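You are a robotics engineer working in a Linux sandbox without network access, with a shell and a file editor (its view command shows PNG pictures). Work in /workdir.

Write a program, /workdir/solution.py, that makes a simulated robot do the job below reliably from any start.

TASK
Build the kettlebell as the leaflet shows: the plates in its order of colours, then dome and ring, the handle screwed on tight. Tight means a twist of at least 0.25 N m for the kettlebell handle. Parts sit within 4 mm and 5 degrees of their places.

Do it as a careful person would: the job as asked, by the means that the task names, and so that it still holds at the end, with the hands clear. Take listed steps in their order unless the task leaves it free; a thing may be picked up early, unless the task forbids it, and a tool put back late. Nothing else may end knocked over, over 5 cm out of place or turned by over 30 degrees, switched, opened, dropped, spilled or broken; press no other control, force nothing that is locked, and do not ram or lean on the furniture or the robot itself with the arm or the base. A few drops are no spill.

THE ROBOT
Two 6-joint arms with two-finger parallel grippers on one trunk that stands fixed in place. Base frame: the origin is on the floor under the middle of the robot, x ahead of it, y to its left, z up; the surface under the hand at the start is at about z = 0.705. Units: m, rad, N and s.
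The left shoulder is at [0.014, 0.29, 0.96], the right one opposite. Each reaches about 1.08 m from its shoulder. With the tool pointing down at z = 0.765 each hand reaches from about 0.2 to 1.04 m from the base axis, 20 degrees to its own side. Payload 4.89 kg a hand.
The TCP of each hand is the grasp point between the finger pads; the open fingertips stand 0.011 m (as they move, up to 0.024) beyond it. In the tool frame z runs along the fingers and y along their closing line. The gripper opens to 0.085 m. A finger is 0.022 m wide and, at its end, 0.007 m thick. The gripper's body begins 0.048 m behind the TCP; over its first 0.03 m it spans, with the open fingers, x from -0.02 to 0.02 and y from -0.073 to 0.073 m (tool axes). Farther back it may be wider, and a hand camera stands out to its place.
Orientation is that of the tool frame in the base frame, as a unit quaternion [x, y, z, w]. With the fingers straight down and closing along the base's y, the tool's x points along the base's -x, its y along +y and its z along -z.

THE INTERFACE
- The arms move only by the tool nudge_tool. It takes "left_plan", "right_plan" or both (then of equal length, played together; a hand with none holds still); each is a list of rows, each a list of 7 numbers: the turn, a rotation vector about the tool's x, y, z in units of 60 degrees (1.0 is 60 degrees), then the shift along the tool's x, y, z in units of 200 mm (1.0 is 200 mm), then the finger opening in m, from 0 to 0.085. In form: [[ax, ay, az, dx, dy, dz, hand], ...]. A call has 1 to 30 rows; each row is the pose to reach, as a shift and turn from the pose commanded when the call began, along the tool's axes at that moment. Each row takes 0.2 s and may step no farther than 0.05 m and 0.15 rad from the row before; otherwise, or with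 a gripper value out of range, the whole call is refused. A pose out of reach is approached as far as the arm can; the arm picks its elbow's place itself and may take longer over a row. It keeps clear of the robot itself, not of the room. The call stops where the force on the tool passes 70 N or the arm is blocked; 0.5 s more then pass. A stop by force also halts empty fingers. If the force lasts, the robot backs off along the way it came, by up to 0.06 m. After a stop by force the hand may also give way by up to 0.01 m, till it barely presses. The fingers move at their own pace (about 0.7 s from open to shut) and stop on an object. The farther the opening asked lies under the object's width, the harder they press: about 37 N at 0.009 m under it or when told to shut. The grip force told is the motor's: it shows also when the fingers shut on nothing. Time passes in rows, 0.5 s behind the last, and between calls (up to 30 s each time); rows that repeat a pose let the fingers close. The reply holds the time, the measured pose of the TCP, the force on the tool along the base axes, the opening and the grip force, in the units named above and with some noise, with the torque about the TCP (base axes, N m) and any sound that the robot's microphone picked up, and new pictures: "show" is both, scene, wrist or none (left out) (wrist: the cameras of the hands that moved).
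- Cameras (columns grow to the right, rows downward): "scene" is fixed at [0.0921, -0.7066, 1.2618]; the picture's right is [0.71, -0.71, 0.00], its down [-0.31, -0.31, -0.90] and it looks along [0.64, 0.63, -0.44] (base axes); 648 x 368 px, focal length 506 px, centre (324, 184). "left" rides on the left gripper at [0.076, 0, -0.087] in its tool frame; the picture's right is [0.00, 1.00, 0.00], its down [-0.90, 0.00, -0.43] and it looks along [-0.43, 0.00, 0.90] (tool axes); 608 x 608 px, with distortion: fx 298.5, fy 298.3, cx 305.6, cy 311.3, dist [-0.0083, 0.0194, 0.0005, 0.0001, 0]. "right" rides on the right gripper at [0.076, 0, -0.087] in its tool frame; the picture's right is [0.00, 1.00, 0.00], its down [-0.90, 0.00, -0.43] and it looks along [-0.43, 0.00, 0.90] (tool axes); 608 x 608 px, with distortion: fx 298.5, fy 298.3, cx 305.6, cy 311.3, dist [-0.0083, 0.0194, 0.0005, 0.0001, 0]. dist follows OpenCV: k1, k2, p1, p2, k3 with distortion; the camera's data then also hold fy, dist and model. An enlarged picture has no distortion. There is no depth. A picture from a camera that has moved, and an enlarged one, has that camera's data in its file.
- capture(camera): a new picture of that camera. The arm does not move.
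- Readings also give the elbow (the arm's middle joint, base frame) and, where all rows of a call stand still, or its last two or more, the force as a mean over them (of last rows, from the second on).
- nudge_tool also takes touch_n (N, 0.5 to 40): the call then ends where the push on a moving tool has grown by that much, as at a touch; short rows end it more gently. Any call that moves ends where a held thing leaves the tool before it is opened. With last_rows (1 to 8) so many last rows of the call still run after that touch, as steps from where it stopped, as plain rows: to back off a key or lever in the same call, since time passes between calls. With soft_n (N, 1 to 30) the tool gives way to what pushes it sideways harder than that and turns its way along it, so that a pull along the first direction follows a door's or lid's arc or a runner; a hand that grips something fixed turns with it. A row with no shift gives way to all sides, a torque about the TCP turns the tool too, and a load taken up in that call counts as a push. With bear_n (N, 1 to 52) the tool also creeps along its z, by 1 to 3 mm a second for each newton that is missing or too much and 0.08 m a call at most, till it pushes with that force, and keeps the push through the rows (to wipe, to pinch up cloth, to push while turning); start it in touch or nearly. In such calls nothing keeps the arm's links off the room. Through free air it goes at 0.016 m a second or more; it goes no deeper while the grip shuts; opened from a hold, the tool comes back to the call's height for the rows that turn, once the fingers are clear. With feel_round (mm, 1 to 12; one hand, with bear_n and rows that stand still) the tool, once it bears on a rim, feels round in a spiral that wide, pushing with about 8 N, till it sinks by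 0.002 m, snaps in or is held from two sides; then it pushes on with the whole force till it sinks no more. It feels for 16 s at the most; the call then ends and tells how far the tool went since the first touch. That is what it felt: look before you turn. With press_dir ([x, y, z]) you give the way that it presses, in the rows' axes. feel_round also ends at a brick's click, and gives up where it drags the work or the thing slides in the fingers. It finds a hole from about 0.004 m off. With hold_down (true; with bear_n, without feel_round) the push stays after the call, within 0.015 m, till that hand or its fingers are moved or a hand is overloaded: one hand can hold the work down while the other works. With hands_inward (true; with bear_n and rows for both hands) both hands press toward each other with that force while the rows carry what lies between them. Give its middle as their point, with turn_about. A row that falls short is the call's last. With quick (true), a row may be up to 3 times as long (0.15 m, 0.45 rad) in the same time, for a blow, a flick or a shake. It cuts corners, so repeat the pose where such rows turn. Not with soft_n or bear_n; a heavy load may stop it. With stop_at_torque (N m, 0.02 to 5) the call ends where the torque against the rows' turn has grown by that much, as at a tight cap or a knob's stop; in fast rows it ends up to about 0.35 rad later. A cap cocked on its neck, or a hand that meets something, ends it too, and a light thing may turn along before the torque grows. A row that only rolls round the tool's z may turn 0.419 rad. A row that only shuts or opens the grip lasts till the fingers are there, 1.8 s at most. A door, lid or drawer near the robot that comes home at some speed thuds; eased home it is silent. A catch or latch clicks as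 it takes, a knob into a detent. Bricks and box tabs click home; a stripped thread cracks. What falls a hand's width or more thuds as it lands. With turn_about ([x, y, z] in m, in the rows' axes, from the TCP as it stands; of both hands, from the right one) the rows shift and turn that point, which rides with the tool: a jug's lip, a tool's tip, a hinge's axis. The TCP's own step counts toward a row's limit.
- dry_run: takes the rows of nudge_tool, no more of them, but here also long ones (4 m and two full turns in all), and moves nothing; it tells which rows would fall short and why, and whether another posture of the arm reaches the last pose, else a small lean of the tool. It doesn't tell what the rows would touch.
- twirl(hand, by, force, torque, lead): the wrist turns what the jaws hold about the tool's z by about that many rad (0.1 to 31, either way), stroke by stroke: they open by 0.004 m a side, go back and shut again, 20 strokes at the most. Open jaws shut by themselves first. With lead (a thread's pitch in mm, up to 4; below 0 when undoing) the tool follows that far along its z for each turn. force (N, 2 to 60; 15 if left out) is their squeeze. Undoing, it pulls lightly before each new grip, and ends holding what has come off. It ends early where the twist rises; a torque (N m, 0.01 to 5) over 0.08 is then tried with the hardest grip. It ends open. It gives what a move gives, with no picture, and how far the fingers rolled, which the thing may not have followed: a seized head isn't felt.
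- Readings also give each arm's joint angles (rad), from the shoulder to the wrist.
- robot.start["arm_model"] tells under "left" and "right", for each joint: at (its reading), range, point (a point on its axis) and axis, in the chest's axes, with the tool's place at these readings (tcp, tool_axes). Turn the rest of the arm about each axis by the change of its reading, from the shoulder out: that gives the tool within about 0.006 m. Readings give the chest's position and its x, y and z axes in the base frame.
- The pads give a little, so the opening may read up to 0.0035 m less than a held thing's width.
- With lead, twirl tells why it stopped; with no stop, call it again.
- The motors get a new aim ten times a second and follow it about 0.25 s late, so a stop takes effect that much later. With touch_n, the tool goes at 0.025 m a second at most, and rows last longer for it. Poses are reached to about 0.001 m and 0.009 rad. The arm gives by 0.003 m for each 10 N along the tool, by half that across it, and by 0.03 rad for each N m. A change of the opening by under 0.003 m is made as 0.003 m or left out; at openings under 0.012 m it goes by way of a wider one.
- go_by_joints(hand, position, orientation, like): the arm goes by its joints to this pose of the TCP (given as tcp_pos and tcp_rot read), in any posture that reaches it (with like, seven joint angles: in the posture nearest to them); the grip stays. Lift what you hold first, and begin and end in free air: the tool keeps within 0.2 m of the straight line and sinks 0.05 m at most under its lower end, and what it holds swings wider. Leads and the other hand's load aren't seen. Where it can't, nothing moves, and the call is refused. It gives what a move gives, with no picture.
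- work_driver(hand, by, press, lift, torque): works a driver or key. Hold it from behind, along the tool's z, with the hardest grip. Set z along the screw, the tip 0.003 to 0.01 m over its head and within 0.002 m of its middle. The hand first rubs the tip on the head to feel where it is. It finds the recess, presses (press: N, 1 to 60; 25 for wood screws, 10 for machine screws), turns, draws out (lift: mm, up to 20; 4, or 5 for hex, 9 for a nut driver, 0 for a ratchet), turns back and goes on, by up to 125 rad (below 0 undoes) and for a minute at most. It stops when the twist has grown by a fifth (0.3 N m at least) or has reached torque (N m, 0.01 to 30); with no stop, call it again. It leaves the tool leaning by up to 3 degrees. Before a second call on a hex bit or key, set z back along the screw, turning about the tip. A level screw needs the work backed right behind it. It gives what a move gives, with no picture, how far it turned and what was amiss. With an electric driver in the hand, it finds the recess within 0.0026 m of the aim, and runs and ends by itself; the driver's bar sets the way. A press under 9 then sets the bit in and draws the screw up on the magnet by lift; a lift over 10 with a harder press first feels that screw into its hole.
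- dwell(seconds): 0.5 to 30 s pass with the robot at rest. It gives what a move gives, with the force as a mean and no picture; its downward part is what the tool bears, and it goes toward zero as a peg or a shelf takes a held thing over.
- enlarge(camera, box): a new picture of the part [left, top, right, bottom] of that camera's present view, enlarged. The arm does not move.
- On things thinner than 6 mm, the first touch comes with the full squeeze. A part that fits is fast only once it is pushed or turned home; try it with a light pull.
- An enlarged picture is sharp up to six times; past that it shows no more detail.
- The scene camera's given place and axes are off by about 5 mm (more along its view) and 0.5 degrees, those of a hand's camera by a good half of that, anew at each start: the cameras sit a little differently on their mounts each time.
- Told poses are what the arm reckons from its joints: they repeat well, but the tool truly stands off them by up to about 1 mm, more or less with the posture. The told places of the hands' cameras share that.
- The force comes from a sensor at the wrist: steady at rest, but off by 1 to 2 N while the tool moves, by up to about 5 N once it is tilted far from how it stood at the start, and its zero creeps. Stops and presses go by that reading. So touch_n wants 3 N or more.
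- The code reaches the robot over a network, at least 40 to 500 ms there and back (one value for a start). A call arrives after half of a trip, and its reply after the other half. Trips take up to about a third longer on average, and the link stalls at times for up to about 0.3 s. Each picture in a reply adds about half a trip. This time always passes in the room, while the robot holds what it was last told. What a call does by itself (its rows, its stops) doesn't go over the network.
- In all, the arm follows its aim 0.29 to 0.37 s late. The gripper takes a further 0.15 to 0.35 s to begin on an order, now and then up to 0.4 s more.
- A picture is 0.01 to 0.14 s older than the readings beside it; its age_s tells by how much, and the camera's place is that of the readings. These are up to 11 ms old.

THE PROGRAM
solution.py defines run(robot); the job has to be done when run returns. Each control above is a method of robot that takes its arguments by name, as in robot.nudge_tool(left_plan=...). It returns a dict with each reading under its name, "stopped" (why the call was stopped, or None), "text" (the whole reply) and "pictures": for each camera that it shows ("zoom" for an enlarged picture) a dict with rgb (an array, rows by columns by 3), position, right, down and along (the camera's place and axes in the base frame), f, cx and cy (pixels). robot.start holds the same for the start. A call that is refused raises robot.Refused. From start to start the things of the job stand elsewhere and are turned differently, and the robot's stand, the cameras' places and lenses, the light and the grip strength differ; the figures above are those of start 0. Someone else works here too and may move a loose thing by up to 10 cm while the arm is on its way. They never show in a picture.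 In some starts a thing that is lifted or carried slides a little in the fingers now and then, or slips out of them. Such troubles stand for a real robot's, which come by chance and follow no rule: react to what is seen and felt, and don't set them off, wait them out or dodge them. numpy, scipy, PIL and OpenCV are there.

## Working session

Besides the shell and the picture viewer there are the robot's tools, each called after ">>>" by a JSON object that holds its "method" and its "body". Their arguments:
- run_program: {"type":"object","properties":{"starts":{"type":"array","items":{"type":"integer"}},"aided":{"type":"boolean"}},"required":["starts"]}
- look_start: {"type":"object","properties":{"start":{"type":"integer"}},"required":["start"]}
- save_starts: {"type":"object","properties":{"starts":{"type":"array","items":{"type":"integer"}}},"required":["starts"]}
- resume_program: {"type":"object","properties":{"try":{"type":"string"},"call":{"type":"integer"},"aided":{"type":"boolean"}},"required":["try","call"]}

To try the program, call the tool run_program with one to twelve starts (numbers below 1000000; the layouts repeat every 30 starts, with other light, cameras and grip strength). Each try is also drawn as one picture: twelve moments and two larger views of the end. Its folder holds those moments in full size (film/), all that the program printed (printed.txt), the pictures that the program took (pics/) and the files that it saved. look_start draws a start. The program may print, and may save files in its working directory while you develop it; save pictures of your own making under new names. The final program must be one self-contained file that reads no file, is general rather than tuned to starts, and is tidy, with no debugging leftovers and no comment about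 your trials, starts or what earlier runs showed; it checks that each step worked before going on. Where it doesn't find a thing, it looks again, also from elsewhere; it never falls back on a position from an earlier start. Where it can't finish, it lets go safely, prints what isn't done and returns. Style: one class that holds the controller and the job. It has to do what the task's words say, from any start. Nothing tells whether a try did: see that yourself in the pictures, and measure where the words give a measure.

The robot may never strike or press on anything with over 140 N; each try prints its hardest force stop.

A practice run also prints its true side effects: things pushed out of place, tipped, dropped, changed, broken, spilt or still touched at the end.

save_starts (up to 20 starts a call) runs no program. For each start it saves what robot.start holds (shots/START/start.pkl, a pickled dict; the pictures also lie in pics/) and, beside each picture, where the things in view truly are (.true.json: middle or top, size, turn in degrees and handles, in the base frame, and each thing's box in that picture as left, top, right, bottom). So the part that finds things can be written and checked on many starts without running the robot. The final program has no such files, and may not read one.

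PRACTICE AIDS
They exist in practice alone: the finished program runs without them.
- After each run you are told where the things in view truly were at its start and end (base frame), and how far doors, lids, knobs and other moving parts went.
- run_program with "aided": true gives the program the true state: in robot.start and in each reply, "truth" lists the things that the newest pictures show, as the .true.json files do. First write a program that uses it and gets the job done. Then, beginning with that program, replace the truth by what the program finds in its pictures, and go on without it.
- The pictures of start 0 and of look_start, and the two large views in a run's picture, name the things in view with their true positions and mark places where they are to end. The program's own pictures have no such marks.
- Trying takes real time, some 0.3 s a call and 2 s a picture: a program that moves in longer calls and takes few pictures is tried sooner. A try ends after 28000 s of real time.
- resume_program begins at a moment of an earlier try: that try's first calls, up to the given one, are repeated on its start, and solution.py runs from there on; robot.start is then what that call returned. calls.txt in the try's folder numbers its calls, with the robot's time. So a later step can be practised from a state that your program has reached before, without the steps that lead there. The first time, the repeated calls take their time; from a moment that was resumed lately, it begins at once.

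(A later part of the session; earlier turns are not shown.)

>>> {"method": "run_program", "body": {"starts": [0,5,7,9,11,13,16,18,22,25,26,29], "aided": true}}

```text
start 0: the program ran to its end; ended at 70 s after 57 calls; force stops 0; side effects: none; picture: runs/013_start0/film.png
truly, at the start (base frame, m): kettlebell foot middle [0.759, -0.113, 0.802], turned -74.0 degrees; weight plate middle [0.752, -0.258, 0.778], turned -90.0 degrees; weight plate middle [0.752, -0.297, 0.764], turned -90.0 degrees; weight plate middle [0.752, -0.336, 0.781], turned -90.0 degrees; weight plate middle [0.752, -0.375, 0.772], turned -90.0 degrees; weight plate middle [0.752, -0.414, 0.764], turned -90.0 degrees; weight plate middle [0.752, -0.453, 0.778], turned -90.0 degrees; weight plate middle [0.752, -0.492, 0.772], turned -90.0 degrees; kettlebell dome middle [0.718, 0.283, 0.724], turned -78.0 degrees; lock ring middle [0.718, 0.135, 0.715], turned -78.0 degrees; kettlebell handle middle [0.805, 0.184, 0.767], turned -78.0 degrees; plate tray middle [0.752, -0.375, 0.725], turned -90.0 degrees; handle tray middle [0.758, 0.215, 0.716], turned -78.0 degrees
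truly, at the end (base frame, m): kettlebell foot middle [0.759, -0.113, 0.802], turned -74.0 degrees; weight plate middle [0.752, -0.258, 0.778], turned -90.0 degrees; weight plate middle [0.752, -0.297, 0.764], turned -90.0 degrees; weight plate middle [0.752, -0.336, 0.781], turned -90.0 degrees; weight plate middle [0.752, -0.375, 0.772], turned -90.0 degrees; weight plate middle [0.752, -0.414, 0.764], turned -90.0 degrees; weight plate middle [0.752, -0.453, 0.778], turned -90.0 degrees; weight plate middle [0.752, -0.492, 0.772], turned -90.0 degrees; kettlebell dome middle [0.718, 0.283, 0.724], turned -78.0 degrees; kettlebell handle middle [0.805, 0.184, 0.767], turned -78.0 degrees; plate tray middle [0.752, -0.375, 0.725], turned -90.0 degrees
Trouble with reading the leaflet: the leaflet could not be read.
Trouble with reading the leaflet: the leaflet could not be read.
Trouble with reading the leaflet: the leaflet could not be read.
Trouble with reading the leaflet: the leaflet could not be read.
Trouble with reading the leaflet: the leaflet could not be read.
        ~~~~~~~^^
  File "solution.py", line 851, in build
    self.attempt('reading the leaflet', self.read_leaflet)
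    ~~~~~~~~~~~~^^^^^^^^^^^^^^^^^^^^^^^^^^^^^^^^^^^^^^^^^^
  File "solution.py", line 834, in attempt
    check(False, f'{what} is not done')
    ~~~~~^^^^^^^^^^^^^^^^^^^^^^^^^^^^^^
  File "solution.py", line 916, in check
    _check(c, fault)
    ~~~~~~^^^^^^^^^^
  File "solution.py", line 265, in check
    raise RuntimeError(fault)
RuntimeError: reading the leaflet is not done

start 5: the program ran to its end; ended at 646 s after 276 calls; force stops 0; side effects: none; picture: runs/013_start5/film.png
truly, at the start (base frame, m): kettlebell foot middle [0.854, -0.032, 0.802], turned -70.0 degrees; weight plate middle [0.806, -0.207, 0.778], turned -86.0 degrees; weight plate middle [0.809, -0.246, 0.764], turned -86.0 degrees; weight plate middle [0.812, -0.285, 0.781], turned -86.0 degrees; weight plate middle [0.815, -0.324, 0.772], turned -86.0 degrees; weight plate middle [0.818, -0.363, 0.764], turned -86.0 degrees; weight plate middle [0.821, -0.402, 0.778], turned -86.0 degrees; weight plate middle [0.824, -0.441, 0.772], turned -86.0 degrees; kettlebell dome middle [0.804, 0.287, 0.724], turned -83.0 degrees; lock ring middle [0.791, 0.139, 0.715], turned -83.0 degrees; kettlebell handle middle [0.882, 0.18, 0.767], turned -83.0 degrees; plate tray middle [0.815, -0.324, 0.725], turned -86.0 degrees
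truly, at the end (base frame, m): kettlebell foot middle [0.766, -0.016, 0.802], turned -70.0 degrees; weight plate middle [0.767, -0.015, 0.799], turned -82.0 degrees; weight plate middle [0.767, -0.016, 0.831], turned -81.0 degrees; weight plate middle [0.766, -0.015, 0.783], turned -83.0 degrees; weight plate middle [0.766, -0.016, 0.815], turned -81.0 degrees; weight plate middle [0.766, -0.017, 0.735], turned -80.0 degrees; weight plate middle [0.766, -0.016, 0.767], turned -80.0 degrees; weight plate middle [0.767, -0.016, 0.751], turned -79.0 degrees; kettlebell dome middle [0.767, -0.016, 0.854], turned 1.0 degrees; lock ring middle [0.766, -0.014, 0.875], turned -34.0 degrees; kettlebell handle middle [0.766, -0.016, 0.94], turned 81.0 degrees; handle tray middle [0.838, 0.215, 0.716], turned -83.0 degrees; plate tray middle [0.815, -0.324, 0.725], turned -86.0 degrees
truly, parts that move: coffee mill drawer slides from 0 (shut) to 75 (open) mm: 0 at the start, 0 to 0 on the way, 0 at the end; coffee mill crank turns from 0 (shut) to 360 (open) degrees: 0 at the start, 0 to 0 on the way, 0 at the end
The leaflet shows: yellow, green, blue, red, blue, green, yellow
The handle is tight at 0.51 N m after 4.1 turns.

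start 7: the program ran to its end; ended at 70 s after 57 calls; force stops 0; side effects: none; picture: runs/013_start7/film.png
truly, at the start (base frame, m): kettlebell foot middle [0.873, 0.011, 0.802], turned -88.0 degrees; weight plate middle [0.837, -0.157, 0.778], turned -86.0 degrees; weight plate middle [0.84, -0.196, 0.764], turned -86.0 degrees; weight plate middle [0.843, -0.235, 0.781], turned -86.0 degrees; weight plate middle [0.845, -0.274, 0.772], turned -86.0 degrees; weight plate middle [0.848, -0.313, 0.764], turned -86.0 degrees; weight plate middle [0.851, -0.352, 0.778], turned -86.0 degrees; weight plate middle [0.853, -0.391, 0.772], turned -86.0 degrees; kettlebell dome middle [0.856, 0.368, 0.724], turned -105.0 degrees; lock ring middle [0.789, 0.235, 0.715], turned -105.0 degrees; kettlebell handle middle [0.889, 0.24, 0.767], turned -105.0 degrees; plate tray middle [0.845, -0.274, 0.725], turned -86.0 degrees
truly, at the end (base frame, m): kettlebell foot middle [0.873, 0.011, 0.802], turned -88.0 degrees; weight plate middle [0.837, -0.157, 0.778], turned -86.0 degrees; weight plate middle [0.84, -0.196, 0.764], turned -86.0 degrees; weight plate middle [0.843, -0.235, 0.781], turned -86.0 degrees; weight plate middle [0.845, -0.274, 0.772], turned -86.0 degrees; weight plate middle [0.848, -0.313, 0.764], turned -86.0 degrees; weight plate middle [0.851, -0.352, 0.778], turned -86.0 degrees; weight plate middle [0.853, -0.391, 0.772], turned -86.0 degrees; kettlebell dome middle [0.856, 0.368, 0.724], turned -105.0 degrees; lock ring middle [0.789, 0.235, 0.715], turned -105.0 degrees; kettlebell handle middle [0.889, 0.24, 0.767], turned -105.0 degrees; plate tray middle [0.845, -0.274, 0.725], turned -86.0 degrees
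Trouble with reading the leaflet: the leaflet could not be read.
Trouble with reading the leaflet: the leaflet could not be read.
Trouble with reading the leaflet: the leaflet could not be read.
Trouble with reading the leaflet: the leaflet could not be read.
Trouble with reading the leaflet: the leaflet could not be read.
        ~~~~~~~^^
  File "solution.py", line 851, in build
    self.attempt('reading the leaflet', self.read_leaflet)
    ~~~~~~~~~~~~^^^^^^^^^^^^^^^^^^^^^^^^^^^^^^^^^^^^^^^^^^
  File "solution.py", line 834, in attempt
    check(False, f'{what} is not done')
    ~~~~~^^^^^^^^^^^^^^^^^^^^^^^^^^^^^^
  File "solution.py", line 916, in check
    _check(c, fault)
    ~~~~~~^^^^^^^^^^
  File "solution.py", line 265, in check
    raise RuntimeError(fault)
RuntimeError: reading the leaflet is not done

start 9: the program ran to its end; ended at 75 s after 57 calls; force stops 0; side effects: none; picture: runs/013_start9/film.png
truly, at the start (base frame, m): kettlebell foot middle [0.794, 0.017, 0.802], turned -97.0 degrees; weight plate middle [0.802, -0.158, 0.778], turned -90.0 degrees; weight plate middle [0.802, -0.197, 0.764], turned -90.0 degrees; weight plate middle [0.802, -0.236, 0.781], turned -90.0 degrees; weight plate middle [0.802, -0.275, 0.772], turned -90.0 degrees; weight plate middle [0.802, -0.314, 0.764], turned -90.0 degrees; weight plate middle [0.802, -0.353, 0.778], turned -90.0 degrees; weight plate middle [0.802, -0.392, 0.772], turned -90.0 degrees; kettlebell dome middle [0.8, 0.405, 0.724], turned -100.0 degrees; lock ring middle [0.746, 0.267, 0.715], turned -100.0 degrees; kettlebell handle middle [0.845, 0.28, 0.767], turned -100.0 degrees; plate tray middle [0.802, -0.275, 0.725], turned -90.0 degrees; handle tray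 middle [0.812, 0.326, 0.716], turned -100.0 degrees
truly, at the end (base frame, m): kettlebell foot middle [0.794, 0.017, 0.802], turned -97.0 degrees; weight plate middle [0.802, -0.158, 0.778], turned -90.0 degrees; weight plate middle [0.802, -0.197, 0.764], turned -90.0 degrees; weight plate middle [0.802, -0.236, 0.781], turned -90.0 degrees; weight plate middle [0.802, -0.275, 0.772], turned -90.0 degrees; weight plate middle [0.802, -0.314, 0.764], turned -90.0 degrees; weight plate middle [0.802, -0.353, 0.778], turned -90.0 degrees; weight plate middle [0.802, -0.392, 0.772], turned -90.0 degrees; kettlebell dome middle [0.8, 0.405, 0.724], turned -100.0 degrees; lock ring middle [0.746, 0.267, 0.715], turned -100.0 degrees; kettlebell handle middle [0.845, 0.28, 0.767], turned -100.0 degrees; plate tray middle [0.802, -0.275, 0.725], turned -90.0 degrees
Trouble with reading the leaflet: the leaflet could not be read.
Trouble with reading the leaflet: the leaflet could not be read.
Trouble with reading the leaflet: the leaflet could not be read.
Trouble with reading the leaflet: the leaflet could not be read.
Trouble with reading the leaflet: the leaflet could not be read.
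        ~~~~~~~^^
  File "solution.py", line 851, in build
    self.attempt('reading the leaflet', self.read_leaflet)
    ~~~~~~~~~~~~^^^^^^^^^^^^^^^^^^^^^^^^^^^^^^^^^^^^^^^^^^
  File "solution.py", line 834, in attempt
    check(False, f'{what} is not done')
    ~~~~~^^^^^^^^^^^^^^^^^^^^^^^^^^^^^^
  File "solution.py", line 916, in check
    _check(c, fault)
    ~~~~~~^^^^^^^^^^
  File "solution.py", line 265, in check
    raise RuntimeError(fault)
RuntimeError: reading the leaflet is not done

start 11: the program ran to its end; ended at 666 s after 299 calls; force stops 0; side effects: none; picture: runs/013_start11/film.png
truly, at the start (base frame, m): kettlebell foot middle [0.736, 0.063, 0.802], turned -88.0 degrees; weight plate middle [0.766, -0.108, 0.778], turned -92.0 degrees; weight plate middle [0.764, -0.147, 0.764], turned -92.0 degrees; weight plate middle [0.763, -0.186, 0.781], turned -92.0 degrees; weight plate middle [0.762, -0.225, 0.772], turned -92.0 degrees; weight plate middle [0.76, -0.264, 0.764], turned -92.0 degrees; weight plate middle [0.759, -0.303, 0.778], turned -92.0 degrees; weight plate middle [0.758, -0.342, 0.772], turned -92.0 degrees; kettlebell dome middle [0.76, 0.388, 0.724], turned -101.0 degrees; lock ring middle [0.702, 0.252, 0.715], turned -101.0 degrees; kettlebell handle middle [0.801, 0.263, 0.767], turned -101.0 degrees; handle tray middle [0.77, 0.31, 0.716], turned -101.0 degrees; plate tray middle [0.762, -0.225, 0.725], turned -92.0 degrees; coffee mill crank middle [0.89, -0.637, 0.903], turned to 0.0 degrees (shut 0.0, open 360.0); coffee mill middle [0.89, -0.57, 0.788], turned -90.0 degrees; coffee mill drawer middle [0.868, -0.57, 0.737], slid to 0.0 (shut 0.0, open 0.075)
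truly, at the end (base frame, m): kettlebell foot middle [0.735, 0.063, 0.802], turned -89.0 degrees; weight plate middle [0.735, 0.063, 0.799], turned -80.0 degrees; weight plate middle [0.736, 0.063, 0.831], turned -79.0 degrees; weight plate middle [0.734, 0.062, 0.783], turned -79.0 degrees; weight plate middle [0.735, 0.063, 0.815], turned -79.0 degrees; weight plate middle [0.735, 0.063, 0.735], turned -77.0 degrees; weight plate middle [0.734, 0.063, 0.767], turned -80.0 degrees; weight plate middle [0.735, 0.063, 0.751], turned -80.0 degrees; kettlebell dome middle [0.735, 0.064, 0.854], turned 8.0 degrees; lock ring middle [0.734, 0.063, 0.875], turned -5.0 degrees; kettlebell handle middle [0.735, 0.063, 0.94], turned 80.0 degrees; handle tray middle [0.77, 0.31, 0.716], turned -101.0 degrees; plate tray middle [0.762, -0.225, 0.725], turned -92.0 degrees
truly, parts that move: coffee mill crank turns from 0 (shut) to 360 (open) degrees: 0 at the start, 0 to 0 on the way, 0 at the end; coffee mill drawer slides from 0 (shut) to 75 (open) mm: 0 at the start, 0 to 0 on the way, 0 at the end
The leaflet shows: yellow, green, blue, red, blue, green, yellow
Trouble with the blue plate: the blue plate is not where it was seen.
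Trouble with the ring: the fingers did not get the ring.
The handle is tight at 0.51 N m after 4.0 turns.

start 13: the program ran to its end; ended at 621 s after 298 calls; force stops 0; side effects: none; picture: runs/013_start13/film.png
truly, at the start (base frame, m): kettlebell foot middle [0.683, -0.002, 0.802], turned -102.0 degrees; weight plate middle [0.681, -0.159, 0.778], turned -84.0 degrees; weight plate middle [0.685, -0.198, 0.764], turned -84.0 degrees; weight plate middle [0.689, -0.237, 0.781], turned -84.0 degrees; weight plate middle [0.694, -0.276, 0.772], turned -84.0 degrees; weight plate middle [0.698, -0.315, 0.764], turned -84.0 degrees; weight plate middle [0.702, -0.353, 0.778], turned -84.0 degrees; weight plate middle [0.707, -0.392, 0.772], turned -84.0 degrees; kettlebell dome middle [0.635, 0.353, 0.724], turned -83.0 degrees; lock ring middle [0.622, 0.206, 0.715], turned -83.0 degrees; kettlebell handle middle [0.712, 0.247, 0.767], turned -83.0 degrees; handle tray middle [0.668, 0.282, 0.716], turned -83.0 degrees; plate tray middle [0.694, -0.276, 0.725], turned -84.0 degrees; kettlebell leaflet middle [1.049, 0.329, 0.838], turned -84.0 degrees
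truly, at the end (base frame, m): kettlebell foot middle [0.682, -0.002, 0.802], turned -103.0 degrees; weight plate middle [0.683, -0.003, 0.799], turned -84.0 degrees; weight plate middle [0.682, -0.002, 0.831], turned -84.0 degrees; weight plate middle [0.682, -0.003, 0.783], turned -81.0 degrees; weight plate middle [0.681, -0.003, 0.815], turned -82.0 degrees; weight plate middle [0.682, -0.003, 0.735], turned -86.0 degrees; weight plate middle [0.683, -0.002, 0.767], turned -80.0 degrees; weight plate middle [0.682, -0.003, 0.751], turned -83.0 degrees; kettlebell dome middle [0.683, -0.002, 0.854], turned 6.0 degrees; lock ring middle [0.682, -0.002, 0.875], turned 26.0 degrees; kettlebell handle middle [0.682, -0.002, 0.94], turned 82.0 degrees; plate tray middle [0.694, -0.276, 0.725], turned -84.0 degrees; handle tray middle [0.668, 0.282, 0.716], turned -83.0 degrees
truly, parts that move: coffee mill drawer slides from 0 (shut) to 75 (open) mm: 0 at the start, 0 to 0 on the way, 0 at the end; coffee mill crank turns from 0 (shut) to 360 (open) degrees: 0 at the start, 0 to 0 on the way, 0 at the end
Trouble with reading the leaflet: the leaflet could not be read.
Trouble with reading the leaflet: the leaflet could not be read.
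The leaflet shows: yellow, green, blue, red, blue, green, yellow
The handle is tight at 0.52 N m after 4.0 turns.

start 16: the program ran to its end; ended at 77 s after 57 calls; force stops 0; side effects: none; picture: runs/013_start16/film.png
truly, at the start (base frame, m): kettlebell foot middle [0.849, 0.002, 0.802], turned -66.0 degrees; weight plate middle [0.852, -0.158, 0.778], turned -90.0 degrees; weight plate middle [0.852, -0.197, 0.764], turned -90.0 degrees; weight plate middle [0.852, -0.236, 0.781], turned -90.0 degrees; weight plate middle [0.852, -0.275, 0.772], turned -90.0 degrees; weight plate middle [0.852, -0.314, 0.764], turned -90.0 degrees; weight plate middle [0.852, -0.353, 0.778], turned -90.0 degrees; weight plate middle [0.852, -0.392, 0.772], turned -90.0 degrees; kettlebell dome middle [0.848, 0.376, 0.724], turned -101.0 degrees; lock ring middle [0.792, 0.239, 0.715], turned -101.0 degrees; kettlebell handle middle [0.891, 0.251, 0.767], turned -101.0 degrees; plate tray middle [0.852, -0.275, 0.725], turned -90.0 degrees
truly, at the end (base frame, m): kettlebell foot middle [0.849, 0.002, 0.802], turned -66.0 degrees; weight plate middle [0.852, -0.158, 0.778], turned -90.0 degrees; weight plate middle [0.852, -0.197, 0.764], turned -90.0 degrees; weight plate middle [0.852, -0.236, 0.781], turned -90.0 degrees; weight plate middle [0.852, -0.275, 0.772], turned -90.0 degrees; weight plate middle [0.852, -0.314, 0.764], turned -90.0 degrees; weight plate middle [0.852, -0.353, 0.778], turned -90.0 degrees; weight plate middle [0.852, -0.392, 0.772], turned -90.0 degrees; kettlebell dome middle [0.848, 0.376, 0.724], turned -101.0 degrees; lock ring middle [0.792, 0.239, 0.715], turned -101.0 degrees; kettlebell handle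 middle [0.891, 0.251, 0.767], turned -101.0 degrees; plate tray middle [0.852, -0.275, 0.725], turned -90.0 degrees
Trouble with reading the leaflet: the leaflet could not be read.
Trouble with reading the leaflet: the leaflet could not be read.
Trouble with reading the leaflet: the leaflet could not be read.
Trouble with reading the leaflet: the leaflet could not be read.
Trouble with reading the leaflet: the leaflet could not be read.
        ~~~~~~~^^
  File "solution.py", line 851, in build
    self.attempt('reading the leaflet', self.read_leaflet)
    ~~~~~~~~~~~~^^^^^^^^^^^^^^^^^^^^^^^^^^^^^^^^^^^^^^^^^^
  File "solution.py", line 834, in attempt
    check(False, f'{what} is not done')
    ~~~~~^^^^^^^^^^^^^^^^^^^^^^^^^^^^^^
  File "solution.py", line 916, in check
    _check(c, fault)
    ~~~~~~^^^^^^^^^^
  File "solution.py", line 265, in check
    raise RuntimeError(fault)
RuntimeError: reading the leaflet is not done

start 18: the program ran to its end; ended at 293 s after 147 calls; force stops 0; side effects: none; picture: runs/013_start18/film.png
truly, at the start (base frame, m): kettlebell foot middle [0.628, 0.068, 0.802], turned -102.0 degrees; weight plate middle [0.652, -0.108, 0.778], turned -90.0 degrees; weight plate middle [0.652, -0.147, 0.764], turned -90.0 degrees; weight plate middle [0.652, -0.186, 0.781], turned -90.0 degrees; weight plate middle [0.652, -0.225, 0.772], turned -90.0 degrees; weight plate middle [0.652, -0.264, 0.764], turned -90.0 degrees; weight plate middle [0.652, -0.303, 0.778], turned -90.0 degrees; weight plate middle [0.652, -0.342, 0.772], turned -90.0 degrees; kettlebell dome middle [0.691, 0.414, 0.724], turned -109.0 degrees; lock ring middle [0.615, 0.286, 0.715], turned -109.0 degrees; kettlebell handle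 middle [0.715, 0.284, 0.767], turned -109.0 degrees; plate tray middle [0.652, -0.225, 0.725], turned -90.0 degrees; handle tray middle [0.69, 0.335, 0.716], turned -109.0 degrees; coffee mill middle [0.79, -0.57, 0.788], turned -90.0 degrees; coffee mill drawer middle [0.768, -0.57, 0.737], slid to 0.0 (shut 0.0, open 0.075)
truly, at the end (base frame, m): kettlebell foot middle [0.628, 0.068, 0.802], turned -103.0 degrees; weight plate middle [0.652, -0.108, 0.779], turned -178.0 degrees; weight plate middle [0.652, -0.147, 0.765], turned -177.0 degrees; weight plate middle [0.627, 0.069, 0.783], turned -82.0 degrees; weight plate middle [0.652, -0.225, 0.773], turned -179.0 degrees; weight plate middle [0.627, 0.069, 0.735], turned -88.0 degrees; weight plate middle [0.627, 0.068, 0.767], turned -81.0 degrees; weight plate middle [0.627, 0.068, 0.751], turned -85.0 degrees; kettlebell dome middle [0.691, 0.414, 0.724], turned -109.0 degrees; lock ring middle [0.615, 0.286, 0.715], turned -109.0 degrees; kettlebell handle middle [0.715, 0.284, 0.767], turned -109.0 degrees; plate tray middle [0.652, -0.225, 0.725], turned -90.0 degrees; handle tray middle [0.69, 0.335, 0.716], turned -109.0 degrees; coffee mill drawer middle [0.768, -0.57, 0.737], slid to 0.0 (shut 0.0, open 0.075)
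truly, parts that move: coffee mill drawer slides from 0 (shut) to 75 (open) mm: 0 at the start, 0 to 0 on the way, 0 at the end; coffee mill crank turns from 0 (shut) to 360 (open) degrees: 0 at the start, 0 to 0 on the way, 0 at the end
The leaflet shows: yellow, green, blue, red, blue, green, yellow
Trouble with the green plate: the right hand was stopped in row 6 (right hand): the force on the tool changed by as much as was asked; the commanded pose now lies on the row's line, as far along as the tool got.
Trouble with the blue plate: the blue plate is not where it was seen.
Trouble with the blue plate: the right hand fell short.
Trouble with the blue plate: the right hand fell short.
Trouble with the blue plate: the right hand fell short.
Trouble with the blue plate: the right hand fell short.
one=lambda: self.seated('right', PLATES[colour], self.height + THICK / 2, THICK))
                 ^^^^^^^^^^^^^^^^^^^^^^^^^^^^^^^^^^^^^^^^^^^^^^^^^^^^^^^^^^^^^^^^^^^^^^^^^^^^^^^^^^
  File "solution.py", line 834, in attempt
    check(False, f'{what} is not done')
    ~~~~~^^^^^^^^^^^^^^^^^^^^^^^^^^^^^^
  File "solution.py", line 916, in check
    _check(c, fault)
    ~~~~~~^^^^^^^^^^
  File "solution.py", line 265, in check
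    raise RuntimeError(fault)
RuntimeError: the blue plate is not done

start 22: the program ran to its end; ended at 88 s after 57 calls; force stops 0; side effects: none; picture: runs/013_start22/film.png
truly, at the start (base frame, m): kettlebell foot middle [0.84, 0.084, 0.802], turned -77.0 degrees; weight plate middle [0.824, -0.112, 0.778], turned -73.0 degrees; weight plate middle [0.836, -0.149, 0.764], turned -73.0 degrees; weight plate middle [0.847, -0.186, 0.781], turned -73.0 degrees; weight plate middle [0.859, -0.223, 0.772], turned -73.0 degrees; weight plate middle [0.87, -0.261, 0.764], turned -73.0 degrees; weight plate middle [0.882, -0.298, 0.778], turned -73.0 degrees; weight plate middle [0.893, -0.335, 0.772], turned -73.0 degrees; kettlebell dome middle [0.814, 0.404, 0.724], turned -85.0 degrees; lock ring middle [0.798, 0.257, 0.715], turned -85.0 degrees; kettlebell handle middle [0.89, 0.296, 0.767], turned -85.0 degrees; handle tray middle [0.846, 0.332, 0.716], turned -85.0 degrees
truly, at the end (base frame, m): kettlebell foot middle [0.84, 0.084, 0.802], turned -77.0 degrees; weight plate middle [0.824, -0.112, 0.778], turned -73.0 degrees; weight plate middle [0.836, -0.149, 0.764], turned -73.0 degrees; weight plate middle [0.847, -0.186, 0.781], turned -73.0 degrees; weight plate middle [0.859, -0.223, 0.772], turned -73.0 degrees; weight plate middle [0.87, -0.261, 0.764], turned -73.0 degrees; weight plate middle [0.882, -0.298, 0.778], turned -73.0 degrees; weight plate middle [0.893, -0.335, 0.772], turned -73.0 degrees; kettlebell dome middle [0.814, 0.404, 0.724], turned -85.0 degrees; lock ring middle [0.798, 0.257, 0.715], turned -85.0 degrees; kettlebell handle middle [0.89, 0.296, 0.767], turned -85.0 degrees; plate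 tray middle [0.859, -0.223, 0.725], turned -73.0 degrees
Trouble with reading the leaflet: the leaflet could not be read.
Trouble with reading the leaflet: the leaflet could not be read.
Trouble with reading the leaflet: the leaflet could not be read.
Trouble with reading the leaflet: the leaflet could not be read.
Trouble with reading the leaflet: the leaflet could not be read.
        ~~~~~~~^^
  File "solution.py", line 851, in build
    self.attempt('reading the leaflet', self.read_leaflet)
    ~~~~~~~~~~~~^^^^^^^^^^^^^^^^^^^^^^^^^^^^^^^^^^^^^^^^^^
  File "solution.py", line 834, in attempt
    check(False, f'{what} is not done')
    ~~~~~^^^^^^^^^^^^^^^^^^^^^^^^^^^^^^
  File "solution.py", line 916, in check
    _check(c, fault)
    ~~~~~~^^^^^^^^^^
  File "solution.py", line 265, in check
    raise RuntimeError(fault)
RuntimeError: reading the leaflet is not done

start 25: the program ran to its end; ended at 694 s after 291 calls; force stops 0; side effects: none; picture: runs/013_start25/film.png
truly, at the start (base frame, m): kettlebell foot middle [0.856, 0.006, 0.802], turned -117.0 degrees; weight plate middle [0.852, -0.158, 0.778], turned -90.0 degrees; weight plate middle [0.852, -0.197, 0.764], turned -90.0 degrees; weight plate middle [0.852, -0.236, 0.781], turned -90.0 degrees; weight plate middle [0.852, -0.275, 0.772], turned -90.0 degrees; weight plate middle [0.852, -0.314, 0.764], turned -90.0 degrees; weight plate middle [0.852, -0.353, 0.778], turned -90.0 degrees; weight plate middle [0.852, -0.392, 0.772], turned -90.0 degrees; kettlebell dome middle [0.879, 0.348, 0.724], turned -103.0 degrees; lock ring middle [0.817, 0.214, 0.715], turned -103.0 degrees; kettlebell handle middle [0.916, 0.221, 0.767], turned -103.0 degrees
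truly, at the end (base frame, m): kettlebell foot middle [0.793, 0.041, 0.802], turned -118.0 degrees; weight plate middle [0.794, 0.042, 0.799], turned -81.0 degrees; weight plate middle [0.793, 0.042, 0.831], turned -84.0 degrees; weight plate middle [0.793, 0.042, 0.783], turned -80.0 degrees; weight plate middle [0.793, 0.041, 0.815], turned -82.0 degrees; weight plate middle [0.792, 0.042, 0.735], turned -84.0 degrees; weight plate middle [0.793, 0.042, 0.767], turned -86.0 degrees; weight plate middle [0.794, 0.042, 0.751], turned -84.0 degrees; kettlebell dome middle [0.793, 0.042, 0.854], turned -14.0 degrees; lock ring middle [0.793, 0.042, 0.875], turned 57.0 degrees; kettlebell handle middle [0.916, 0.221, 0.767], turned -103.0 degrees; handle tray middle [0.886, 0.269, 0.716], turned -103.0 degrees
truly, parts that move: coffee mill drawer slides from 0 (shut) to 75 (open) mm: 0 at the start, 0 to 0 on the way, 0 at the end; coffee mill crank turns from 0 (shut) to 360 (open) degrees: 0 at the start, 0 to 0 on the way, 0 at the end
The leaflet shows: yellow, green, blue, red, blue, green, yellow
Trouble with the blue plate: the blue plate is not where it was seen.
Trouble with the handle: the fingers did not get the handle.
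Trouble with the handle: the fingers did not get the handle.
Trouble with the handle: the fingers did not get the handle.
Trouble with the handle: the fingers did not get the handle.
Trouble with the handle: the fingers did not get the handle.
                                       ~~~~~~~^^
  File "solution.py", line 860, in build
    self.attempt('the handle', self.add_handle)
    ~~~~~~~~~~~~^^^^^^^^^^^^^^^^^^^^^^^^^^^^^^^
  File "solution.py", line 834, in attempt
    check(False, f'{what} is not done')
    ~~~~~^^^^^^^^^^^^^^^^^^^^^^^^^^^^^^
  File "solution.py", line 916, in check
    _check(c, fault)
    ~~~~~~^^^^^^^^^^
  File "solution.py", line 265, in check
    raise RuntimeError(fault)
RuntimeError: the handle is not done

start 26: the program ran to its end; ended at 637 s after 275 calls; force stops 0; side effects: none; picture: runs/013_start26/film.png
truly, at the start (base frame, m): kettlebell foot middle [0.712, -0.034, 0.802], turned -78.0 degrees; weight plate middle [0.702, -0.208, 0.778], turned -90.0 degrees; weight plate middle [0.702, -0.247, 0.764], turned -90.0 degrees; weight plate middle [0.702, -0.286, 0.781], turned -90.0 degrees; weight plate middle [0.702, -0.325, 0.772], turned -90.0 degrees; weight plate middle [0.702, -0.364, 0.764], turned -90.0 degrees; weight plate middle [0.702, -0.403, 0.778], turned -90.0 degrees; weight plate middle [0.702, -0.442, 0.772], turned -90.0 degrees; kettlebell dome middle [0.67, 0.339, 0.724], turned -68.0 degrees; lock ring middle [0.697, 0.194, 0.715], turned -68.0 degrees; kettlebell handle middle [0.774, 0.258, 0.767], turned -68.0 degrees; handle tray middle [0.721, 0.279, 0.716], turned -68.0 degrees
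truly, at the end (base frame, m): kettlebell foot middle [0.712, -0.034, 0.802], turned -78.0 degrees; weight plate middle [0.712, -0.033, 0.799], turned -82.0 degrees; weight plate middle [0.711, -0.035, 0.831], turned -76.0 degrees; weight plate middle [0.712, -0.033, 0.783], turned -81.0 degrees; weight plate middle [0.711, -0.035, 0.815], turned -82.0 degrees; weight plate middle [0.711, -0.034, 0.735], turned -89.0 degrees; weight plate middle [0.711, -0.034, 0.767], turned -92.0 degrees; weight plate middle [0.712, -0.034, 0.751], turned -90.0 degrees; kettlebell dome middle [0.712, -0.034, 0.854], turned 21.0 degrees; lock ring middle [0.712, -0.034, 0.875], turned 21.0 degrees; kettlebell handle middle [0.712, -0.034, 0.94], turned 79.0 degrees; plate tray middle [0.702, -0.327, 0.725], turned -90.0 degrees
truly, parts that move: coffee mill drawer slides from 0 (shut) to 75 (open) mm: 0 at the start, 0 to 0 on the way, 0 at the end; coffee mill crank turns from 0 (shut) to 360 (open) degrees: 0 at the start, 0 to 0 on the way, 0 at the end
The leaflet shows: yellow, green, blue, red, blue, green, yellow
The handle is tight at 0.52 N m after 4.0 turns.

start 29: the program ran to its end; ended at 667 s after 287 calls; force stops 0; side effects: none; picture: runs/013_start29/film.png
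truly, at the start (base frame, m): kettlebell foot middle [0.793, -0.077, 0.802], turned -77.0 degrees; weight plate middle [0.802, -0.208, 0.778], turned -90.0 degrees; weight plate middle [0.802, -0.247, 0.764], turned -90.0 degrees; weight plate middle [0.802, -0.286, 0.781], turned -90.0 degrees; weight plate middle [0.802, -0.325, 0.772], turned -90.0 degrees; weight plate middle [0.802, -0.364, 0.764], turned -90.0 degrees; weight plate middle [0.802, -0.403, 0.778], turned -90.0 degrees; weight plate middle [0.802, -0.442, 0.772], turned -90.0 degrees; kettlebell dome middle [0.83, 0.363, 0.724], turned -113.0 degrees; lock ring middle [0.746, 0.242, 0.715], turned -113.0 degrees; kettlebell handle middle [0.845, 0.232, 0.767], turned -113.0 degrees; plate tray middle [0.802, -0.325, 0.725], turned -90.0 degrees; handle tray middle [0.824, 0.284, 0.716], turned -113.0 degrees; coffee mill drawer middle [0.918, -0.67, 0.737], slid to 0.0 (shut 0.0, open 0.075)
truly, at the end (base frame, m): kettlebell foot middle [0.746, -0.05, 0.802], turned -77.0 degrees; weight plate middle [0.747, -0.051, 0.799], turned -82.0 degrees; weight plate middle [0.746, -0.05, 0.831], turned -85.0 degrees; weight plate middle [0.746, -0.05, 0.783], turned -82.0 degrees; weight plate middle [0.746, -0.05, 0.815], turned -86.0 degrees; weight plate middle [0.746, -0.049, 0.735], turned -88.0 degrees; weight plate middle [0.746, -0.049, 0.767], turned -81.0 degrees; weight plate middle [0.746, -0.049, 0.751], turned -85.0 degrees; kettlebell dome middle [0.747, -0.049, 0.854], turned 3.0 degrees; lock ring middle [0.746, -0.049, 0.875], turned -24.0 degrees; kettlebell handle middle [0.746, -0.05, 0.94], turned 81.0 degrees; plate tray middle [0.802, -0.325, 0.725], turned -90.0 degrees
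truly, parts that move: coffee mill drawer slides from 0 (shut) to 75 (open) mm: 0 at the start, 0 to 0 on the way, 0 at the end; coffee mill crank turns from 0 (shut) to 360 (open) degrees: 0 at the start, 0 to 0 on the way, 0 at the end
The leaflet shows: yellow, green, blue, red, blue, green, yellow
The handle is tight at 0.51 N m after 4.0 turns.
```

```bash
cd /workdir; ls; cat mk.sh; wc -l core.py job.py dev.py; cat core.py
```

```text
base.py
core.py
dbg.py
dev.py
e1.py
e2.py
final.py
job.py
mk.sh
montage.py
pics
pics.py
runs
shots
show.py
solution.py
start0
t1.py
t10.py
t2.py
t3.py
t4.py
t5.py
t6.py
t6b.py
t7.py
t8.py
t9.py
tmp
vis.py
#!/bin/bash
cd /workdir; cat core.py job.py > final.py; if [ "$1" = clean ]; then cp final.py solution.py; else cat final.py dev.py > solution.py; fi; python3 -c "import solution"
  206 core.py
  659 job.py
   69 dev.py
  934 total
"""Builds the kettlebell: plates in the leaflet's order, then dome, ring and the handle, screwed tight."""
import cv2
import numpy as np
from scipy.ndimage import gaussian_filter1d, map_coordinates
from scipy.optimize import least_squares
from scipy.spatial.transform import Rotation

UP = np.array([0.0, 0.0, 1.0])
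LEVEL = np.eye(3)


# ---------------------------------------------------------------- geometry

def unit(v):
    v = np.asarray(v, float)
    return v / (np.linalg.norm(v, axis=-1, keepdims=True) + 1e-12)


def turn(vector):
    return Rotation.from_rotvec(vector).as_matrix()


def heading(yaw):
    return np.array([np.cos(yaw), np.sin(yaw), 0.0])


def frame(z, x):
    z = unit(z)
    x = unit(np.asarray(x, float) - z * np.dot(x, z))
    return np.column_stack([x, np.cross(z, x), z])


def at(point, z):
    return np.array([point[0], point[1], z])


def lathe(tone, *profile):
    """A convex round thing, given by (radius, height) pairs."""
    a = np.linspace(0, 2 * np.pi, 72, endpoint=False)
    rings = [np.column_stack([r * np.cos(a), r * np.sin(a), np.full_like(a, z)]) for r, z in profile]
    return {'tone': tone, 'cloud': np.vstack(rings)}


def bent_tube(tone, radius, *half):
    """A tube in the x-z plane, given by the (x, z) corners of one half."""
    corners = np.array(list(half) + [(-x, z) for x, z in half[::-1]])
    run = np.append(0, np.cumsum(np.linalg.norm(np.diff(corners, axis=0), axis=1)))
    steps = np.linspace(0, run[-1], 200)
    x, z = (np.interp(steps, run, c) for c in corners.T)
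    return {'tone': tone, 'spine': np.column_stack([x, 0 * x, z]), 'radius': radius}


# ---------------------------------------------------------------- vision

HUES = {'yellow': (51, 13), 'green': (126, 40), 'blue': (-146, 30), 'red': (3, 13), 'orange': (31, 22)}


def mounted(picture, mount):
    """The picture with its camera's place corrected by the mount's shift and turn."""
    axes = np.column_stack([picture['right'], picture['down'], picture['along']])
    return dict(picture, eye=picture['position'] + axes @ mount[:3], axes=axes @ turn(mount[3:]))


def project(view, points):
    c = (points - view['eye']) @ view['axes']
    z = np.maximum(c[..., 2], 0.01)
    x, y = c[..., 0] / z, c[..., 1] / z
    if 'dist' in view:
        k1, k2, p1, p2, k3 = view['dist']
        r = x * x + y * y
        g = 1 + r * (k1 + r * (k2 + r * k3))
        x, y = x * g + 2 * p1 * x * y + p2 * (r + 2 * x * x), y * g + p1 * (r + 2 * y * y) + 2 * p2 * x * y
    return np.stack([view['f'] * x + view['cx'], view.get('fy', view['f']) * y + view['cy']], -1)


def scale(view, point):
    """Pixels per metre at that point."""
    return view['f'] / max((point - view['eye']) @ view['axes'][:, 2], 0.01)


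def field(view, tone):
    """An image that is high where the picture has that tone."""
    if tone not in view:
        image = cv2.GaussianBlur(view['rgb'].astype(np.float32), (0, 0), 0.7) * view['gains']
        top = image.max(2) + 8
        r, g, b = np.moveaxis(image, 2, 0)
        x, y = r - (g + b) / 2, (g - b) * 0.866
        if tone == 'dark':
            value = -np.log(top)
        elif tone == 'pale':
            value = np.log(image.min(2) + 8)
        elif tone == 'paper':
            value = np.log(image.min(2) + 8) - 2 * np.hypot(x, y) / top
        else:
            hue, width = HUES[tone]
            off = (np.degrees(np.arctan2(y, x)) - hue + 180) % 360 - 180
            value = np.minimum(np.hypot(x, y) / top / 0.4, 1.2) * np.exp(-(off / width) ** 2)
        view[tone] = value.astype(np.float32)
    return view[tone]


def sample(image, uv):
    return map_coordinates(image, [uv[..., 1], uv[..., 0]], order=1, cval=np.nan)


def hull_outline(view, cloud, R, t, count):
    uv = project(view, cloud @ R.T + t)
    hull = cv2.convexHull(uv.astype(np.float32), returnPoints=False)[:, 0]
    hull = np.append(hull, hull[0])
    side = np.diff(uv[hull], axis=0)
    length = np.linalg.norm(side, axis=1) + 1e-9
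    run = np.append(0, np.cumsum(length))
    steps = (np.arange(count) + 0.5) / count * run[-1]
    k = np.searchsorted(run, steps) - 1
    part = ((steps - run[k]) / length[k])[:, None]
    normals = unit(side[k][:, ::-1] * [1, -1])
    outward = np.sign(np.sum(normals * (uv[hull[k]] - uv.mean(0))))
    return cloud[hull[k]] * (1 - part) + cloud[hull[k + 1]] * part, normals * outward


def tube_outline(view, spine, radius, R, t, count):
    rays = spine - (view['eye'] - t) @ R
    axes = frame(rays.mean(0), [0.8, 0.1, 0.6])
    c = rays @ axes
    px = 1500 * c[:, 2].mean() / c[:, 2]
    spots = c[:, :2] * px[:, None] + 200
    mask = np.zeros((400, 400), np.uint8)
    for spot, size in zip(np.round(16 * spots).astype(int).tolist(), 16 * radius * px):
        cv2.circle(mask, spot, int(size), 1, -1, shift=4)
    border = np.vstack(cv2.findContours(mask, cv2.RETR_LIST, cv2.CHAIN_APPROX_NONE)[0])[:, 0]
    border = border[np.linspace(0, len(border) - 1, count).astype(int)]
    k = np.argmin(np.linalg.norm(border[:, None] - spots, axis=2) - radius * px, axis=1)
    out, ray = (border - spots[k]) @ axes[:, :2].T, unit(rays[k])
    points = spine[k] + radius * unit(out - ray * np.sum(out * ray, 1, keepdims=True))
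    return points, unit(project(view, points @ R.T + t) - project(view, spine[k] @ R.T + t))


def outline(view, shape, R, t, count):
    """Points on the silhouette (in the thing's frame) and their outward normals in the picture."""
    if 'spine' in shape:
        return tube_outline(view, shape['spine'], shape['radius'], R, t, 2 * count)
    return hull_outline(view, shape['cloud'], R, t, count)


def edges(view, shape, R, t, reach):
    """The picture's edges within reach of where the thing's outline is expected."""
    points, normals = outline(view, shape, R, t, 90)
    uv = project(view, points @ R.T + t)
    px = scale(view, R @ points.mean(0) + t)
    span, blur = max(reach * px, 2.5), 2 * max(1.0, 0.0002 * px)
    steps = np.arange(-span - 4, span + 4, 0.5)
    profile = sample(field(view, shape['tone']), uv[:, None] + normals[:, None] * steps[:, None])
    seen = np.isfinite(profile).all(1)
    drop = -2.5 * blur * gaussian_filter1d(np.nan_to_num(profile), blur, axis=1, order=1, mode='nearest')
    k = np.argmax(np.where(abs(steps) <= span, drop * (1 - 0.4 * (steps / span) ** 2), -9), axis=1)
    a, b, c = (drop[np.arange(len(k)), k + i] for i in (-1, 0, 1))
    shift = steps[k] + 0.5 * np.clip(0.5 * (a - c) / np.minimum(a - 2 * b + c, -1e-6), -1, 1)
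    return {'view': view, 'points': points, 'normals': normals, 'uv': uv + normals * shift[:, None], 'px': px,
            'weight': np.clip(b / 0.2, 0, 1) * seen * (b > 0.04)}


def misfit(found, R, t, view=None):
    uv = project(view or found['view'], found['points'] @ R.T + t)
    return np.sum((uv - found['uv']) * found['normals'], 1) / found['px']


def softened(found, errors):
    weight = np.concatenate([f['weight'] for f in found])
    return np.sqrt(weight * np.log1p(errors ** 2)) * np.sign(errors)


def fit(sights, place, guess, spread, reach, fine=0.0015):
    """Fits the parameters of place() to the (view, shape) pairs; also gives the share of outline that agrees."""
    guess, spread = np.array(guess, float), np.array(spread, float)
    x = guess
    for span in np.geomspace(reach, fine, 4):
        found = [edges(view, shape, *place(x), span) for view, shape in sights]

        def cost(y):
            errors = np.concatenate([misfit(f, *place(y)) for f in found]) * 5 / span
            return np.append(softened(found, errors), (y - guess) / spread)

        x = least_squares(cost, x, x_scale=spread, max_nfev=25).x
    agrees = [(abs(misfit(f, *place(x))) < max(fine / 2, 0.8 / f['px'])) * f['weight'] for f in found]
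    return x, np.concatenate(agrees).mean(), found


def search(view, shape, centre, half, turns=(LEVEL,), band=0.004):
    """Places on a level grid round centre where the outline shows best: (score, place, turn), best first."""
    tile = min(25 * band, 2 * half[0], 2 * half[1])
    steps = np.arange(-tile / 2, tile / 2, band)
    grid = np.array([(a, b, 0) for a in steps for b in steps])
    image, hits = field(view, shape['tone']), []
    for x in np.arange(tile / 2 - half[0], half[0], tile):
        for y in np.arange(tile / 2 - half[1], half[1], tile):
            t = centre + np.array([x, y, 0])
            if unit(t - view['eye']) @ view['axes'][:, 2] < 0.5:
                continue
            for R in turns:
                points, normals = outline(view, shape, R, t, 32)
                uv = project(view, points @ R.T + t + grid[:, None])
                gap = normals * band * scale(view, t)
                contrast = np.clip(sample(image, uv - gap) - sample(image, uv + gap), -0.1, 0.35)
                score = np.nan_to_num(contrast).mean(1) / 0.35
                hits.append((score.max(), t + grid[score.argmax()], R))
    return sorted(hits, key=lambda hit: -hit[0])
```

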